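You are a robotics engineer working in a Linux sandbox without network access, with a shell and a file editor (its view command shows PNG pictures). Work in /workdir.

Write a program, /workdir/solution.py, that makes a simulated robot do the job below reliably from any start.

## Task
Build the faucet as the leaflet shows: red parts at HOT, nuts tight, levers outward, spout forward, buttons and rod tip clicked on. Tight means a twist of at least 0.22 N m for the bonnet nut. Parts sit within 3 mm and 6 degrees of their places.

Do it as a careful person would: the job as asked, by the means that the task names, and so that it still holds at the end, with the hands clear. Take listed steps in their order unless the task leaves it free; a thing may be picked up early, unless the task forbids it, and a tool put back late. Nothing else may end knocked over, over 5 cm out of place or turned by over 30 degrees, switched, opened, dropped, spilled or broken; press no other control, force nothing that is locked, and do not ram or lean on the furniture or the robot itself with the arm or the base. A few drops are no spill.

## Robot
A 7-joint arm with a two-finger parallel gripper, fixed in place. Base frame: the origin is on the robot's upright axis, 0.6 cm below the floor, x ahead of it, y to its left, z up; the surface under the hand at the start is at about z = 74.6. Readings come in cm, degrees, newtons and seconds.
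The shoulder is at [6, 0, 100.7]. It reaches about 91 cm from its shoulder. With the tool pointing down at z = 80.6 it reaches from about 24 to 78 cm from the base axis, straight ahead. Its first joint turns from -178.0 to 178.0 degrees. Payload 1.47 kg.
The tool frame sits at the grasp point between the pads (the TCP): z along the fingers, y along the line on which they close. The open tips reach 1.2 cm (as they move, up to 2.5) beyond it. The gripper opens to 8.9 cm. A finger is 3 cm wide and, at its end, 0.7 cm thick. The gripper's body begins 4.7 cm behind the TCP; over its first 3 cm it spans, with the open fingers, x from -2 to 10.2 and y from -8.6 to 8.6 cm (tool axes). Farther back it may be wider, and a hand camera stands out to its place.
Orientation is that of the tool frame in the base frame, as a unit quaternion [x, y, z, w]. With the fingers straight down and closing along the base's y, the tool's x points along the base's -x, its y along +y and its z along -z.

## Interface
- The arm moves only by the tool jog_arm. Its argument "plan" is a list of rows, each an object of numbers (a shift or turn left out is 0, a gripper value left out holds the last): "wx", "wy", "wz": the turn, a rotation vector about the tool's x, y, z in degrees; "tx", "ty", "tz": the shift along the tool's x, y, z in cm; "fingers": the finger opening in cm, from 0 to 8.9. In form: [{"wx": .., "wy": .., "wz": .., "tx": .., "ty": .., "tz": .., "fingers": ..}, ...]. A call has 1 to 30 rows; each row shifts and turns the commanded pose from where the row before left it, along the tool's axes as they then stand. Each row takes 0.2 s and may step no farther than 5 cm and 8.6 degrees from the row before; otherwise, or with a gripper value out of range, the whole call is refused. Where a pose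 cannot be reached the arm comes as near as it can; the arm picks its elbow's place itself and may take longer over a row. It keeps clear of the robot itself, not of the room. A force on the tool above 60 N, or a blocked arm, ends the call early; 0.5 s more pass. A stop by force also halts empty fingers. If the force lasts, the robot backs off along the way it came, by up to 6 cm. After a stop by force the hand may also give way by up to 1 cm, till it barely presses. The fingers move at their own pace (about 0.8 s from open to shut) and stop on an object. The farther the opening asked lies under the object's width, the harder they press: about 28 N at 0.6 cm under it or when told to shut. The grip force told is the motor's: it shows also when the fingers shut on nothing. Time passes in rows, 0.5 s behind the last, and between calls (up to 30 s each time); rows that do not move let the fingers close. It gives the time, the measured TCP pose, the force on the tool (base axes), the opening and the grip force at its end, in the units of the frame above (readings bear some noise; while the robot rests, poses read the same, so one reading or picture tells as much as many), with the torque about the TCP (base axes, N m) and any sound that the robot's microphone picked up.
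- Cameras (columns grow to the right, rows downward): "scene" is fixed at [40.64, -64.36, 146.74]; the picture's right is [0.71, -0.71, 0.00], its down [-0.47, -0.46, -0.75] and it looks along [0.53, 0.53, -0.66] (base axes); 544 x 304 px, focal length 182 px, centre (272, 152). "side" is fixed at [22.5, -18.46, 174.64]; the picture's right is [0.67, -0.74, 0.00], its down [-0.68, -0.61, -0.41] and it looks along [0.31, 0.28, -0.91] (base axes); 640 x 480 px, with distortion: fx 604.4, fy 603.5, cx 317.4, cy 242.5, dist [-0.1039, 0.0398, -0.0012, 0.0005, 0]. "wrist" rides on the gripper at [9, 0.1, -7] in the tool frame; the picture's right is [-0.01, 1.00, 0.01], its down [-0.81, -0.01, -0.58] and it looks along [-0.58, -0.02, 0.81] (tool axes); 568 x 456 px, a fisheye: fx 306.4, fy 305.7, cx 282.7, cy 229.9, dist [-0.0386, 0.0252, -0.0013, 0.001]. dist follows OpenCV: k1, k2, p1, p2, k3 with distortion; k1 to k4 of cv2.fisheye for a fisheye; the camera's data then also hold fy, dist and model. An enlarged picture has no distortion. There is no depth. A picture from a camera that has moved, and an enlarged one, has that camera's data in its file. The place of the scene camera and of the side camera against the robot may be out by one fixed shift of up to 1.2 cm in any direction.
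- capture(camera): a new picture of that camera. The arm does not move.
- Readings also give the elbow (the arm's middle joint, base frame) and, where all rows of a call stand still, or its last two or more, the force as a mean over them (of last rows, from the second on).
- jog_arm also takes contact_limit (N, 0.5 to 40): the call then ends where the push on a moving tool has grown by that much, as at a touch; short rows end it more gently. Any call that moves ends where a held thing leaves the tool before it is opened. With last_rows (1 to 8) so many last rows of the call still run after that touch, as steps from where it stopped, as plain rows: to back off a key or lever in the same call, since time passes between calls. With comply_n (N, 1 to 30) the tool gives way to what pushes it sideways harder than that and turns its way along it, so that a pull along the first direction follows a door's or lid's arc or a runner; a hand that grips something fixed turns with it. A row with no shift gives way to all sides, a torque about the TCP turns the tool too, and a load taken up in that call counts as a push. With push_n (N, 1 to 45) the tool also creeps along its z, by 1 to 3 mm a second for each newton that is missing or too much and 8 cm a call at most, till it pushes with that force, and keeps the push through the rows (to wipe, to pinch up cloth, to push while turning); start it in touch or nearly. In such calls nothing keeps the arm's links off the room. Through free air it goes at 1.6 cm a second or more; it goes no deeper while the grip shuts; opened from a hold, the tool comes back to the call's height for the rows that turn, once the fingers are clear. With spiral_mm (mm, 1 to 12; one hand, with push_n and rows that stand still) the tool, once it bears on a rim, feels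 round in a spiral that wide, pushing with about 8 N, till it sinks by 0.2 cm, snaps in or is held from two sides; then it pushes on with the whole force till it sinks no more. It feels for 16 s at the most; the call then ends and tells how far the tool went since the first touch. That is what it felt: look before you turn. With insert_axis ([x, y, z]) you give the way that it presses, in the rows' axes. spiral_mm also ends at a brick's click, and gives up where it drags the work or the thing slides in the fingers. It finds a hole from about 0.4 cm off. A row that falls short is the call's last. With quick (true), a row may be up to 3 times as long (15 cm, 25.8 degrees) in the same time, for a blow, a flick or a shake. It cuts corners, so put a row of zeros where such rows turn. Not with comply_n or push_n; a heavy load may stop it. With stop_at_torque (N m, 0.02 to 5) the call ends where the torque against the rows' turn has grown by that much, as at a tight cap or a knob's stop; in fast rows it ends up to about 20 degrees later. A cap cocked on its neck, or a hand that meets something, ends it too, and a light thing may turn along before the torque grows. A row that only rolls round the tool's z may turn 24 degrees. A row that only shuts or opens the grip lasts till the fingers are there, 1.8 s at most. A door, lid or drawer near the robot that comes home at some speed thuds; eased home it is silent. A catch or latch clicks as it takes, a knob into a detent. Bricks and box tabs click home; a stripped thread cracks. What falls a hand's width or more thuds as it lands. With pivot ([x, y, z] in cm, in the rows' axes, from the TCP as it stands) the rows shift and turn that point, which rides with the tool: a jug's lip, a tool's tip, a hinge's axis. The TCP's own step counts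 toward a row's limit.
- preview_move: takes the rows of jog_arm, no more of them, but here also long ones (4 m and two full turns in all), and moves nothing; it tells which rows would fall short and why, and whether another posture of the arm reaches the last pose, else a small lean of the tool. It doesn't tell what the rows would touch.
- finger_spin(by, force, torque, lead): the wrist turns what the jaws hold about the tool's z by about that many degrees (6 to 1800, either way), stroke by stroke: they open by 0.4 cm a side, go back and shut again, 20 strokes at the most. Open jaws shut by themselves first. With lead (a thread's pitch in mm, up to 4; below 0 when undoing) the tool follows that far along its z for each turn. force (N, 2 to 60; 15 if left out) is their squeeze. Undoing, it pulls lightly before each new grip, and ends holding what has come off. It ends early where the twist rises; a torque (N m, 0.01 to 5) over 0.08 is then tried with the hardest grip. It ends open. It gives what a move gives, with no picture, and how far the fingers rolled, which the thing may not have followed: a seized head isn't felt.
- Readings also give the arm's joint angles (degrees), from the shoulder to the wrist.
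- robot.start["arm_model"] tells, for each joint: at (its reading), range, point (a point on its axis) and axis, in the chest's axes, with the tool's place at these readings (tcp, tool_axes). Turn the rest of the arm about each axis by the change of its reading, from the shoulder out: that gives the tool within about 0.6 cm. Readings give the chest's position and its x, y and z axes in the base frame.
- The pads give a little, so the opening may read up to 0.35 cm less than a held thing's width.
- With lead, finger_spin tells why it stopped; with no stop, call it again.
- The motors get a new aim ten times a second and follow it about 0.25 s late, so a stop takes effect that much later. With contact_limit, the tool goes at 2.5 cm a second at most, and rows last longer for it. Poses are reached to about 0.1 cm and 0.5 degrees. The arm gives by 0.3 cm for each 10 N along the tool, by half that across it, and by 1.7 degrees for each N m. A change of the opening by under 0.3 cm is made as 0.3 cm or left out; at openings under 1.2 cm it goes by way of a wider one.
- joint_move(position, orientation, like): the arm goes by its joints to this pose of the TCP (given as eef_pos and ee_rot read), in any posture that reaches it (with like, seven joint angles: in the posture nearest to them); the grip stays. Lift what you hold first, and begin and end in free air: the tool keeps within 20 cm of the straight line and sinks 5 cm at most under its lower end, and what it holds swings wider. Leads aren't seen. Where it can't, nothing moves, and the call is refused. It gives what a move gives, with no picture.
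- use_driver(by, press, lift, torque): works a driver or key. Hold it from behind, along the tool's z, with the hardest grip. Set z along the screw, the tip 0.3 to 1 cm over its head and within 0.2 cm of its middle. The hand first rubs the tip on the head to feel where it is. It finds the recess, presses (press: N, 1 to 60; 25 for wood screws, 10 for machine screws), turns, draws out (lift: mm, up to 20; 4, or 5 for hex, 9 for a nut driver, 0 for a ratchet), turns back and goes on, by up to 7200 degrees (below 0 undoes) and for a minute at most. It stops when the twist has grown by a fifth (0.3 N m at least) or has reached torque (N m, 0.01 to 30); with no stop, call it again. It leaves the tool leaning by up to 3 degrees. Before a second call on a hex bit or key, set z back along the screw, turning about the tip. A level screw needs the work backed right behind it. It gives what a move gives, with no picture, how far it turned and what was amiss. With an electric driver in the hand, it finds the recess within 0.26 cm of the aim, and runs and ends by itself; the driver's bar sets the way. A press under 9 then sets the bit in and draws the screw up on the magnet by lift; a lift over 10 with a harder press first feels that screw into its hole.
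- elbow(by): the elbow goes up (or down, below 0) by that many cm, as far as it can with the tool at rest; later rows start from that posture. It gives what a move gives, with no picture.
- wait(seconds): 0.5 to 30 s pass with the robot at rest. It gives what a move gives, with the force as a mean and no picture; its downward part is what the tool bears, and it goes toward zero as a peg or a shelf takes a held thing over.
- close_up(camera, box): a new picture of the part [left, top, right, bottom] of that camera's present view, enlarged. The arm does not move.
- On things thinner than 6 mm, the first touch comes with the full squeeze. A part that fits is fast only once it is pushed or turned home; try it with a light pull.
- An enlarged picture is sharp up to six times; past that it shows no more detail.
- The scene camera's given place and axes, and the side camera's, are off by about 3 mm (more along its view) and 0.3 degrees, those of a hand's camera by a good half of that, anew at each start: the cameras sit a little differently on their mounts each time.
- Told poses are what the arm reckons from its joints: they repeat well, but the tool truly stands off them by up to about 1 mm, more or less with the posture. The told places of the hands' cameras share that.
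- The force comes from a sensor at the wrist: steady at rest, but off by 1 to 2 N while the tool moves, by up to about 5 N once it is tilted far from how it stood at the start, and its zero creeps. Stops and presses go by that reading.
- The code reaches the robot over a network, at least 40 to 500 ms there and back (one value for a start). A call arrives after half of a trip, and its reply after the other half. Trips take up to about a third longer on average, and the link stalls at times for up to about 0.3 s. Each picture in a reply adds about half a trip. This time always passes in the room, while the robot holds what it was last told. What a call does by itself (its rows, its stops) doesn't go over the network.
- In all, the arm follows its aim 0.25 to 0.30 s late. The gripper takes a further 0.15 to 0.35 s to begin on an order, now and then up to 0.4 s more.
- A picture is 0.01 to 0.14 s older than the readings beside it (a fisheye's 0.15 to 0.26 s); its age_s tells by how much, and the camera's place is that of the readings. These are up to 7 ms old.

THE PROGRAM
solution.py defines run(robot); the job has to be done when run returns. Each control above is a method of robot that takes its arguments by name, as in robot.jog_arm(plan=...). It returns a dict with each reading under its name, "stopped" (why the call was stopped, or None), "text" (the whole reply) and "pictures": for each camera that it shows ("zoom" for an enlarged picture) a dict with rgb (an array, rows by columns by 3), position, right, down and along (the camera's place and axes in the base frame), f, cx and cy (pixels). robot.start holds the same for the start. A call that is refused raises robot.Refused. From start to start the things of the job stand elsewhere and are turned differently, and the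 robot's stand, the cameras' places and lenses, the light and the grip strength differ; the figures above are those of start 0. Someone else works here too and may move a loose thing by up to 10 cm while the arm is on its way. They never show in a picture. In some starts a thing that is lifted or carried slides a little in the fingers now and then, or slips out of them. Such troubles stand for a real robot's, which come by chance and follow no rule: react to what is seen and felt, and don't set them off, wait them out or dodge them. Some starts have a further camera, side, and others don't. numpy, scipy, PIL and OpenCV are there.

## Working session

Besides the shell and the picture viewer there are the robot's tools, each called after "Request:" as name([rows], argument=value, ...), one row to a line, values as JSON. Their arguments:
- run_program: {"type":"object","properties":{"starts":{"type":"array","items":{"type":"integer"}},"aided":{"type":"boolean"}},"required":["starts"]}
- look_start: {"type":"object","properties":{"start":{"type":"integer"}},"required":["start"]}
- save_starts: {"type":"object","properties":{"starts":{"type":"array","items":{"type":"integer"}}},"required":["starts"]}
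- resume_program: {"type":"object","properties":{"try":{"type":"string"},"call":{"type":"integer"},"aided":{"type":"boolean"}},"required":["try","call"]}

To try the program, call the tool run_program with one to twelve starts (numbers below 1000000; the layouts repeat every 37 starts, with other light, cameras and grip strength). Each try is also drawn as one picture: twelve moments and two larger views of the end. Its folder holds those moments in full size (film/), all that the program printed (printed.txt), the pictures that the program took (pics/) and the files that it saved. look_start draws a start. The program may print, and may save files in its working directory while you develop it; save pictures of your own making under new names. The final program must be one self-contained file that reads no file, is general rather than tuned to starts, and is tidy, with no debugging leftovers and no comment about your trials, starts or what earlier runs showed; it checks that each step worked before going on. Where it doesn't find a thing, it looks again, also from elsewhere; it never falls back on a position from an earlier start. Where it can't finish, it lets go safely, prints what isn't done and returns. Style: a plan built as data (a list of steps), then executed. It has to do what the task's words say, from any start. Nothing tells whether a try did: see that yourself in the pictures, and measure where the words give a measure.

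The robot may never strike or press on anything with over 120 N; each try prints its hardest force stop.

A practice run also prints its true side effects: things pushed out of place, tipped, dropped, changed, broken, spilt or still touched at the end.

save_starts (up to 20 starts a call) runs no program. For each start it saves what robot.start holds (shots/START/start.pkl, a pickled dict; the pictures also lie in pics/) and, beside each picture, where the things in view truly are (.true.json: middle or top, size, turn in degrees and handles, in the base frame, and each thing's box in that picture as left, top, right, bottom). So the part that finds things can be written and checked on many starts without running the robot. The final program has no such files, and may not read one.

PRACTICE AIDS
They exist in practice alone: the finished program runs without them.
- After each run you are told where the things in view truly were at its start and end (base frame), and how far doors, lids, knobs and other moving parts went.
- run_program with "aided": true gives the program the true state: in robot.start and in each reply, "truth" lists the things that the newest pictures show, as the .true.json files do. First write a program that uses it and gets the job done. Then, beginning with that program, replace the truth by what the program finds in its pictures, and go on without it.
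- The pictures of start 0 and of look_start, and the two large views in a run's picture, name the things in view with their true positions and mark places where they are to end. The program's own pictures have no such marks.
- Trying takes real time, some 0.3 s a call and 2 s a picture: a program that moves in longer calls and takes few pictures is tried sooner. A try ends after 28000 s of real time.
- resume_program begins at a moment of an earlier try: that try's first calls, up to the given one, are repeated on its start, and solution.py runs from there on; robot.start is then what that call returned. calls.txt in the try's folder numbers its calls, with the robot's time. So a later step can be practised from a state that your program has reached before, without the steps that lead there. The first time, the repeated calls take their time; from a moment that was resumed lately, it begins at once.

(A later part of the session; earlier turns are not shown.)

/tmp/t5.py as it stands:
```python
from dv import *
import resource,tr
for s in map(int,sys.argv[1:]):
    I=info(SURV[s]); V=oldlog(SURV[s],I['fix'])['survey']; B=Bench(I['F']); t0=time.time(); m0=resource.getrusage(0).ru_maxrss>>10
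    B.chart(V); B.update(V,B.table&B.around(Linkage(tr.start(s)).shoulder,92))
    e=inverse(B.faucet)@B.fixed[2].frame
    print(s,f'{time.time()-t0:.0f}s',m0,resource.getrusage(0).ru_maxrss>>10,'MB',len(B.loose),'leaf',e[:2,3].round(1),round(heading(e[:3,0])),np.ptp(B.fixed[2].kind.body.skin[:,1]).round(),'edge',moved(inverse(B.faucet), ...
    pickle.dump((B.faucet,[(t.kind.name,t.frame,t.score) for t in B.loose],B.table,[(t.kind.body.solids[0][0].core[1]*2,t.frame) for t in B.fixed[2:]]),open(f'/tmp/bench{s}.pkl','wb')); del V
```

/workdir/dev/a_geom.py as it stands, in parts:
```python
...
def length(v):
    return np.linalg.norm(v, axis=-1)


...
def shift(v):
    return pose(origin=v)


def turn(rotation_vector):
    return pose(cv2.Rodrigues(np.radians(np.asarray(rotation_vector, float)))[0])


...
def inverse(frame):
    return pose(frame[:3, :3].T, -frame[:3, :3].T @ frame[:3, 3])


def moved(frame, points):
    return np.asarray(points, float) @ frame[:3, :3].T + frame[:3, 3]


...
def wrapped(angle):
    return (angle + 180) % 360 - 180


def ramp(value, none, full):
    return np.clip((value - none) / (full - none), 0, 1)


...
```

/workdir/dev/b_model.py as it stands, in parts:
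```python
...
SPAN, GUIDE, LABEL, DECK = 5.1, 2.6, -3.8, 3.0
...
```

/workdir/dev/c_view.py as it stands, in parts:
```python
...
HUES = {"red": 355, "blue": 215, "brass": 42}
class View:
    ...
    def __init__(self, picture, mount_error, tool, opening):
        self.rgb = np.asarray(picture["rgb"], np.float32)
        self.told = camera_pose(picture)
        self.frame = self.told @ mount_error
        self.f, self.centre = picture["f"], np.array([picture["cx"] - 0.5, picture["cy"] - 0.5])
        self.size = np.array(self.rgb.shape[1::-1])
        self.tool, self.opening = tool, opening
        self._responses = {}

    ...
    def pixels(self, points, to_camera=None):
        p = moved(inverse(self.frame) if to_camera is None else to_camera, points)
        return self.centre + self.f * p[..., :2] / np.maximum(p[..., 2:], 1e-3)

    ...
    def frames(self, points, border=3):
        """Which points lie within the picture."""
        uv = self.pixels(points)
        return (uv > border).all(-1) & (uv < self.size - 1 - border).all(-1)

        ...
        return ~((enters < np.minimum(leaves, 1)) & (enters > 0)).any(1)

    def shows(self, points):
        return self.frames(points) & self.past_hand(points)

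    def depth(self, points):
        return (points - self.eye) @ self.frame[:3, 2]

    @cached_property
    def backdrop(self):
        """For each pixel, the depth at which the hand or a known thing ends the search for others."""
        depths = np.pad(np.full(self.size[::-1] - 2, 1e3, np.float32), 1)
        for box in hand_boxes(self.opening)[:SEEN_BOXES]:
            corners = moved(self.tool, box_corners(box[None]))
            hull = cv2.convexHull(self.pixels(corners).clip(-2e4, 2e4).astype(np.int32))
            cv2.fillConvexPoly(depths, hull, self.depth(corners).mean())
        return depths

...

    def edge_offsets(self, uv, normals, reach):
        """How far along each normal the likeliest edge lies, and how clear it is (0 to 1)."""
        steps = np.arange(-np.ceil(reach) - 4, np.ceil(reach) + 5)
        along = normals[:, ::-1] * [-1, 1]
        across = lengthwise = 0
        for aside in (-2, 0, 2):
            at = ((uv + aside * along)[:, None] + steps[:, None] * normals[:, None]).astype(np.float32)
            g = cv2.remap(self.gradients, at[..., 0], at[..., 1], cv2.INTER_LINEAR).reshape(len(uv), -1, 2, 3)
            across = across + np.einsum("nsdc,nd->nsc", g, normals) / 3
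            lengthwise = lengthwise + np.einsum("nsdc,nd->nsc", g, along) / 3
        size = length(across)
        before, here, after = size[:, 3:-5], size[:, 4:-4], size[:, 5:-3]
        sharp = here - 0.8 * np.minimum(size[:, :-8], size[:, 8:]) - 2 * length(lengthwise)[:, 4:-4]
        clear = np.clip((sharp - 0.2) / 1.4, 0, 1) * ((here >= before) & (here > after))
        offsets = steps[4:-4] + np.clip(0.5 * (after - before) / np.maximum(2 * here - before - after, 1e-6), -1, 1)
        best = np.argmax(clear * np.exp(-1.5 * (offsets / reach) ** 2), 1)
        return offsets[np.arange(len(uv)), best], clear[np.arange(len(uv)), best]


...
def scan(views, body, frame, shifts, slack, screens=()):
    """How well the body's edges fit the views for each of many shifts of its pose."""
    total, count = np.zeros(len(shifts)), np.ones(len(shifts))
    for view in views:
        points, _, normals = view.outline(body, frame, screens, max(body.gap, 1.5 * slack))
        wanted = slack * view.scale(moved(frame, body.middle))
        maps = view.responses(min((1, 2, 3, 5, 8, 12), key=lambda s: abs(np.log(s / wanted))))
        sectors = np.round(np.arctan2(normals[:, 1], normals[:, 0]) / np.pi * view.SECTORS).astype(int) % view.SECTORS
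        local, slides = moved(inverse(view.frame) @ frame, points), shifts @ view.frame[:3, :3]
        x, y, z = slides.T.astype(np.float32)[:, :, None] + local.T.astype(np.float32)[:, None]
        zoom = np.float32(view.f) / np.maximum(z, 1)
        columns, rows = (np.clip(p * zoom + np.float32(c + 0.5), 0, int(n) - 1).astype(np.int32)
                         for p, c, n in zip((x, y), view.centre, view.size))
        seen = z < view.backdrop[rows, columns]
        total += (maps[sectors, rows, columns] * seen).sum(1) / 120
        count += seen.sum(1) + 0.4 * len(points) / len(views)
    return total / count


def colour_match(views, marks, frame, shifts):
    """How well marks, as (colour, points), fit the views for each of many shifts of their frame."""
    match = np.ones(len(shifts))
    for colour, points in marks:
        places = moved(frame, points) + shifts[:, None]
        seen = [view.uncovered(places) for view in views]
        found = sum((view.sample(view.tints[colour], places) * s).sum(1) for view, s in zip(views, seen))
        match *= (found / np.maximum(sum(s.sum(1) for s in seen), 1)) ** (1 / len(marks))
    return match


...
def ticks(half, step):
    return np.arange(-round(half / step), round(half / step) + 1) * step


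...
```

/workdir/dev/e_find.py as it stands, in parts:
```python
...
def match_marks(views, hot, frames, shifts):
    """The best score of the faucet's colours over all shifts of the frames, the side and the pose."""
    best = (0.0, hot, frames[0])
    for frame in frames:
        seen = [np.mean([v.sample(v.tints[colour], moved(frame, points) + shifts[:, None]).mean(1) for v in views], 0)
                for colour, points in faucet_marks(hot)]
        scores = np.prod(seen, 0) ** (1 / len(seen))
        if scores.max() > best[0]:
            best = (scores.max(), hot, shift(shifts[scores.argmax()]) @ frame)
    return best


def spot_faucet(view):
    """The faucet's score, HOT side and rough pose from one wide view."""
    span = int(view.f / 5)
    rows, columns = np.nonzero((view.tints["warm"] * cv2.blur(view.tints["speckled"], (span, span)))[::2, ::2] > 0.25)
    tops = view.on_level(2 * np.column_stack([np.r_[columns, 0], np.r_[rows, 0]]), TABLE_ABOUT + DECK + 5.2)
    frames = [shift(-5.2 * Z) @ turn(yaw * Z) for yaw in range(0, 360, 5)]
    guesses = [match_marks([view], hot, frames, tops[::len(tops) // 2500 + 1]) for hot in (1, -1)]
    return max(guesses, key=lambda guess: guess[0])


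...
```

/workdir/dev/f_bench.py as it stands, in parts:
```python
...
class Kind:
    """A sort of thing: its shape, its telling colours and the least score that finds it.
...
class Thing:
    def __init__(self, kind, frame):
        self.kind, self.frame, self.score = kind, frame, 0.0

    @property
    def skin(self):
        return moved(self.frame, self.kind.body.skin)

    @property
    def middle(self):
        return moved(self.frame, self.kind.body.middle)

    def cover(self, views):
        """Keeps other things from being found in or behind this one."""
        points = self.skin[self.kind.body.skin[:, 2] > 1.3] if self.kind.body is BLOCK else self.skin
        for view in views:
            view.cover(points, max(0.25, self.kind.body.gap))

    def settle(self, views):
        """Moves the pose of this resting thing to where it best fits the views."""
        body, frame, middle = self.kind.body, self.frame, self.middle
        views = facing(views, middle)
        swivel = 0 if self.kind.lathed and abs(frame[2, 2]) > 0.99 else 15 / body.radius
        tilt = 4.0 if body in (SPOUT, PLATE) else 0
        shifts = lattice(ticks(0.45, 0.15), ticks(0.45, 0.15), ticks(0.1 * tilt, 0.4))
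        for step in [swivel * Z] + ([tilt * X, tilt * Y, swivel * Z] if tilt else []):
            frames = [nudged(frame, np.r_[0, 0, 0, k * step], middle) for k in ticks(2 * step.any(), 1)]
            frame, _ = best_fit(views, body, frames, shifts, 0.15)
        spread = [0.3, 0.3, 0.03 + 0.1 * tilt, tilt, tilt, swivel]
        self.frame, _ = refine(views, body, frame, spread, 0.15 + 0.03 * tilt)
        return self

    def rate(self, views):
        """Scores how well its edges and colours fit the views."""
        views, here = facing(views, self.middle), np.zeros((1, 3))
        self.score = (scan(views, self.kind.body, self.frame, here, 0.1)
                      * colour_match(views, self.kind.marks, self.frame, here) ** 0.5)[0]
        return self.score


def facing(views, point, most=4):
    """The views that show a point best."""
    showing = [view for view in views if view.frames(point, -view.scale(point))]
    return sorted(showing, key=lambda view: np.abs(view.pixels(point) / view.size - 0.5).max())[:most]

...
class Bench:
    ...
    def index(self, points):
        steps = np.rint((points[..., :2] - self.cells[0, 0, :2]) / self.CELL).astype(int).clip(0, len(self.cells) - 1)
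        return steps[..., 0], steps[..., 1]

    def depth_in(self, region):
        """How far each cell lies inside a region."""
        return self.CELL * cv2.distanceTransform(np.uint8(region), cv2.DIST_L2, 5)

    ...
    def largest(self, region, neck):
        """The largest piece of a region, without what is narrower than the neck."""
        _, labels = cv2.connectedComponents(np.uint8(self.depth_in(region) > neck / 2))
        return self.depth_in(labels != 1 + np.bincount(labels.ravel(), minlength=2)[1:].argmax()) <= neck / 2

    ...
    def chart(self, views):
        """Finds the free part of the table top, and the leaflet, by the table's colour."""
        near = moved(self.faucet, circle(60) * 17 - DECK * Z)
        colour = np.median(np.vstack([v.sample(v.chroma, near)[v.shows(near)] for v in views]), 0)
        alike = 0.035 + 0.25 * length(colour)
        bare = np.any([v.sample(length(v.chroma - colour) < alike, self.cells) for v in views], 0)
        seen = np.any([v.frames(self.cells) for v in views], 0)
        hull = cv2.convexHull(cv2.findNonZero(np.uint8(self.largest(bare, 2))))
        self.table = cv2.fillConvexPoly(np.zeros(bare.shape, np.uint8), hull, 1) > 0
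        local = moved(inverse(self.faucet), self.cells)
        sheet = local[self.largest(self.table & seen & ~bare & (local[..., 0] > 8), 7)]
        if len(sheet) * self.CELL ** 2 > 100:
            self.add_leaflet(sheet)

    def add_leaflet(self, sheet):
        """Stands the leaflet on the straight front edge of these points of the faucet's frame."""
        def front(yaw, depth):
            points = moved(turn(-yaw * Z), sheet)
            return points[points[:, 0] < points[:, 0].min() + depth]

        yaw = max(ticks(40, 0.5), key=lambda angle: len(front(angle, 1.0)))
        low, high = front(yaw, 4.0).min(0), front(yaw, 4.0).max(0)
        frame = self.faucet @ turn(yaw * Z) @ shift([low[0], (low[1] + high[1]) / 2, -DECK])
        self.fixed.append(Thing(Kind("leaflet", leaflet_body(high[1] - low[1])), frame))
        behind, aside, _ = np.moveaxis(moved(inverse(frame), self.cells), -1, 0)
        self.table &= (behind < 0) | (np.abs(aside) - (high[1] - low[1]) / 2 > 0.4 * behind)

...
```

```bash
cd /workdir && cp -r dev /tmp/dev_021 && cat > ed.py <<'E'
def ed(f,*pairs):
    f='/workdir/dev/'+f; s=open(f).read()
    for a,b in zip(pairs[::2],pairs[1::2]):
        if isinstance(a,tuple): i=s.index(a[0]); j=s.index(a[1],i) if a[1] else len(s); s=s[:i]+b+s[j:]
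        else: assert s.count(a)==1,(s.count(a),a); s=s.replace(a,b)
    open(f,'w').write(s)
E
./py - <<'E'
from ed import ed
ed('c_view.py',
'self.rgb = np.asarray(picture["rgb"], np.float32)','self.rgb = np.asarray(picture["rgb"], np.uint8)',
('    @cached_property\n    def smooth','    def edge_offsets'),'''    @property
    def smooth(self):
        return cv2.GaussianBlur(np.float32(self.rgb), (0, 0), 1.1)

    @cached_property
    def tints(self):
        """For each colour that matters in the job, a map (0 to 255) of where it is."""
        smooth = self.smooth
        hue, saturation, value = cv2.split(cv2.cvtColor(smooth / 255, cv2.COLOR_RGB2HSV))
        strong = ramp(saturation, 0.35, 0.65) * ramp(value, 0.06, 0.14)
        warmth = np.log((smooth[..., 0] + 12) / (smooth[..., 2] + 12))
        tone, grain = np.log(value + 0.08), self.f / 80
        mottle = cv2.GaussianBlur(np.abs(tone - cv2.GaussianBlur(tone, (0, 0), grain)), (0, 0), grain)
        coarse = cv2.resize(np.uint8(255 * value), None, fx=0.7 / grain, fy=0.7 / grain, interpolation=cv2.INTER_AREA)
        lightness = 255 * value / (1.0 + cv2.resize(cv2.medianBlur(coarse, 15), value.shape[::-1]))
        maps = {"warm": ramp(warmth, -0.1, 0.5), "cool": ramp(warmth, 0.1, -0.5),
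                "dark": ramp(lightness, 0.8, 0.5) * (1 - strong), "steel": ramp(lightness, 0.3, 0.7) * (1 - strong),
                "pale": ramp(lightness, 0.9, 1.25) * (1 - strong),
                "speckled": ramp(mottle, 0.06, 0.16), "plain": ramp(mottle, 0.16, 0.06),
                **{name: strong * ramp(np.abs(wrapped(hue - middle)), 32, 17) for name, middle in HUES.items()}}
        return {name: np.uint8(255 * share) for name, share in maps.items()}

    def tint(self, colour, points):
        """How much (0 to 1) of a colour is seen at points in space."""
        return self.sample(self.tints[colour], points) / 255

    @property
    def chroma(self):
        tone = np.log(cv2.blur(self.smooth, (3, 3)) + 8)
        return tone - tone.mean(2, keepdims=True)

    def sample(self, image, points):
        """The values of a map of this picture at points in space; 0 outside of it."""
        uv = np.rint(self.pixels(points)).astype(int)
        inside = np.clip(uv, 0, self.size - 1)
        return (image[inside[..., 1], inside[..., 0]].T * (inside == uv).all(-1).T).T

    @cached_property
    def gradients(self):
        """Colour gradients along the columns and the rows, in hundredths of a just visible edge."""
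        tone = np.sqrt(self.smooth + 12)
        both = np.dstack([cv2.Sobel(tone, cv2.CV_32F, 1, 0), cv2.Sobel(tone, cv2.CV_32F, 0, 1)]) / 8
        return np.int16(100 * both / (0.035 + 2.6 * min(np.percentile(length(both[::3, ::3]), 25), 0.06)))

    @cached_property
    def ridges(self):
        """The strength (0 to 1) of the thinned edges, and the direction across them."""
        gx, gy = np.dsplit(np.float32(self.gradients) / 100, 2)
        xx, yy, xy = (gx * gx).sum(2), (gy * gy).sum(2), (gx * gy).sum(2)
        angle = 0.5 * np.arctan2(2 * xy, xx - yy)
        size = np.sqrt(np.hypot(xx - yy, 2 * xy))
        rows, columns = np.indices(size.shape, np.float32)

        def beside(step):
            return cv2.remap(size, columns + step * np.cos(angle), rows + step * np.sin(angle),
                             cv2.INTER_LINEAR, borderMode=cv2.BORDER_REPLICATE)

        crest = (size >= beside(1)) & (size >= beside(-1))
        sharp = size - 0.8 * np.minimum(beside(4), beside(-4))
        return np.float16([np.clip((sharp - 0.6) / 1.6, 0, 1) * crest, angle])

    @cached_property
    def from_edges(self):
        """How many pixels each pixel lies from an edge."""
        edges = (self.ridges[0] > 0.25) & (cv2.erode(self.backdrop, np.ones((9, 9))) > 18)
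        return cv2.convertScaleAbs(cv2.distanceTransform(np.uint8(~edges), cv2.DIST_L2, 3))

    def responses(self, slack):
        """For each direction, a map of how well an edge point fits, less the chance of clutter.

        The maps have the coarser a pitch the greater the slack; that pitch is given with them.
        """
        if slack not in self._responses:
            strength, angle = np.float32(self.ridges)
            disc = cv2.getStructuringElement(cv2.MORPH_ELLIPSE, (2 * slack + 1,) * 2)
            maps, pitch = [], 1 if slack < 2 else 2 if slack < 8 else 4
            for sector in range(self.SECTORS):
                agree = np.clip(4 * np.cos(2 * angle - np.float32(2 * np.pi * sector / self.SECTORS)) - 2.8, 0, 1)
                near = cv2.GaussianBlur(cv2.dilate(strength * agree, disc), (0, 0), 0.5 * slack)
                near -= 0.7 * cv2.blur(near, (12 * slack + 25,) * 2)
                maps.append(np.int8(120 * cv2.resize(near, None, fx=1 / pitch, fy=1 / pitch)))
            self._responses[slack] = np.array(maps), pitch
        return self._responses[slack]

''',
'g, normals) / 3','g, normals) / 300','g, along) / 3','g, along) / 300',
'        maps = view.responses(','        maps, pitch = view.responses(',
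'0, int(n) - 1).astype','0, int(n) - 1).astype',
'maps[sectors, rows, columns] * seen','maps[sectors, rows * seen // pitch, columns * seen // pitch] * seen',
'(view.sample(view.tints[colour], places) * s)','(view.tint(colour, places) * s)')
ed('e_find.py','v.sample(v.tints[colour], moved(frame, points) + shifts[:, None])','v.tint(colour, moved(frame, points) + shifts[:, None])',
'''    rows, columns = np.nonzero((view.tints["warm"] * cv2.blur(view.tints["speckled"], (span, span)))[::2, ::2] > 0.25)
''','''    brass_on_stone = view.tints["warm"] / 255 * cv2.blur(view.tints["speckled"] / 255, (span, span))
    rows, columns = np.nonzero(brass_on_stone[::2, ::2] > 0.25)
''')
ed('f_bench.py',
('        bare = np.any([v.sample','        self.fixed.append(Thing(Kind("leaflet"'),'''        bare = np.any([v.sample(length(v.chroma - colour) < alike, self.cells) for v in views], 0)
        bare = self.largest(cv2.medianBlur(np.uint8(bare), 5), 5)
        seen = np.any([v.frames(self.cells) for v in views], 0)
        hull = cv2.convexHull(cv2.findNonZero(np.uint8(bare)))
        self.table = cv2.fillConvexPoly(np.zeros(bare.shape, np.uint8), hull, 1) > 0
        local = moved(inverse(self.faucet), self.cells)
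        sheet = self.largest(self.table & seen & ~bare & (local[..., 0] > 14), 11)
        if sheet.sum() * self.CELL ** 2 > 150:
            self.add_leaflet(local[(self.depth_in(~sheet) < 4) & ~bare & (self.depth_in(~bare) < 0.7)])

    def add_leaflet(self, border):
        """Stands the leaflet on the straight front edge among these points of the faucet's frame."""
        def edge_at(yaw):
            points = moved(turn(-yaw * Z), border)
            beside = np.abs(points[:, :1] - points[:, 0]) < 0.45
            return points[beside[beside.sum(1).argmax()]]

        yaw = max(ticks(30, 0.5), key=lambda angle: len(edge_at(angle)))
        low, high = edge_at(yaw).min(0), edge_at(yaw).max(0)
        frame = self.faucet @ turn(yaw * Z) @ shift([low[0], (low[1] + high[1]) / 2, -DECK])
''')
E
./py /tmp/t5.py 3 0 2 4 5 & ./py /tmp/t5.py 7 8 9 10 11; wait
```

```text
7 28s 104 394 MB 16 leaf [27.6 -2.1] 4 40.0 edge -22.0 bl57 co60 ha51 ha39 sp43 nu65 ri62 nu57 re55 bl40 bl35 re28 se61 se57 ro47 ro35
8 27s 394 417 MB 16 leaf [25.2 -9.5] 2 45.0 edge -23.0 bl56 co62 ha54 ha52 sp41 nu67 re56 bl54 nu52 re44 bl41 ri34 se58 se56 ro54 ro41
9 27s 417 417 MB 16 leaf [21.4 -7.1] 12 44.0 edge -22.0 bl52 co61 ha52 ha44 sp36 re59 ri55 nu53 nu42 bl39 bl30 re29 se54 se50 ro45 ro44
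10 25s 417 417 MB 16 leaf [24.1  0.4] 4 43.0 edge -22.0 bl57 co66 ha50 ha46 sp41 nu64 nu63 ri61 re56 re47 bl46 bl43 se61 se61 ro47 ro41
11 27s 417 417 MB 16 leaf [25.   8.6] 3 43.0 edge -22.0 bl56 co57 ha49 ha48 sp40 nu61 re59 ri56 nu56 bl49 bl39 re38 se55 se49 ro48 ro35
3 33s 104 396 MB 16 leaf [25.6 10.9] -8 42.0 edge -22.0 bl51 co58 ha46 ha46 sp30 nu59 nu58 ri56 re42 re41 bl41 bl34 se55 se52 ro38 ro33
0 31s 396 406 MB 16 leaf [26.9  0.2] 1 38.0 edge -29.0 bl46 co64 ha51 ha50 sp37 nu65 nu62 ri54 bl50 re49 re43 bl25 se57 ro55 se53 ro42
2 27s 406 408 MB 16 leaf [26.6  3.8] 1 43.0 edge -22.0 bl54 co60 ha55 ha48 sp41 nu59 nu57 ri56 re53 bl46 re43 bl37 se54 se51 ro45 ro35
4 31s 408 414 MB 16 leaf [24.9  3.9] -1 42.0 edge -22.0 bl49 co65 ha50 ha47 sp41 ri62 nu58 nu56 bl55 re52 re49 bl40 se59 se57 ro47 ro39
5 26s 414 418 MB 16 leaf [21.4 -0.2] -7 40.0 edge -22.0 bl56 co56 ha49 ha49 sp34 nu60 ri57 nu55 bl51 re44 re34 bl27 se55 se54 ro44 ro32
```

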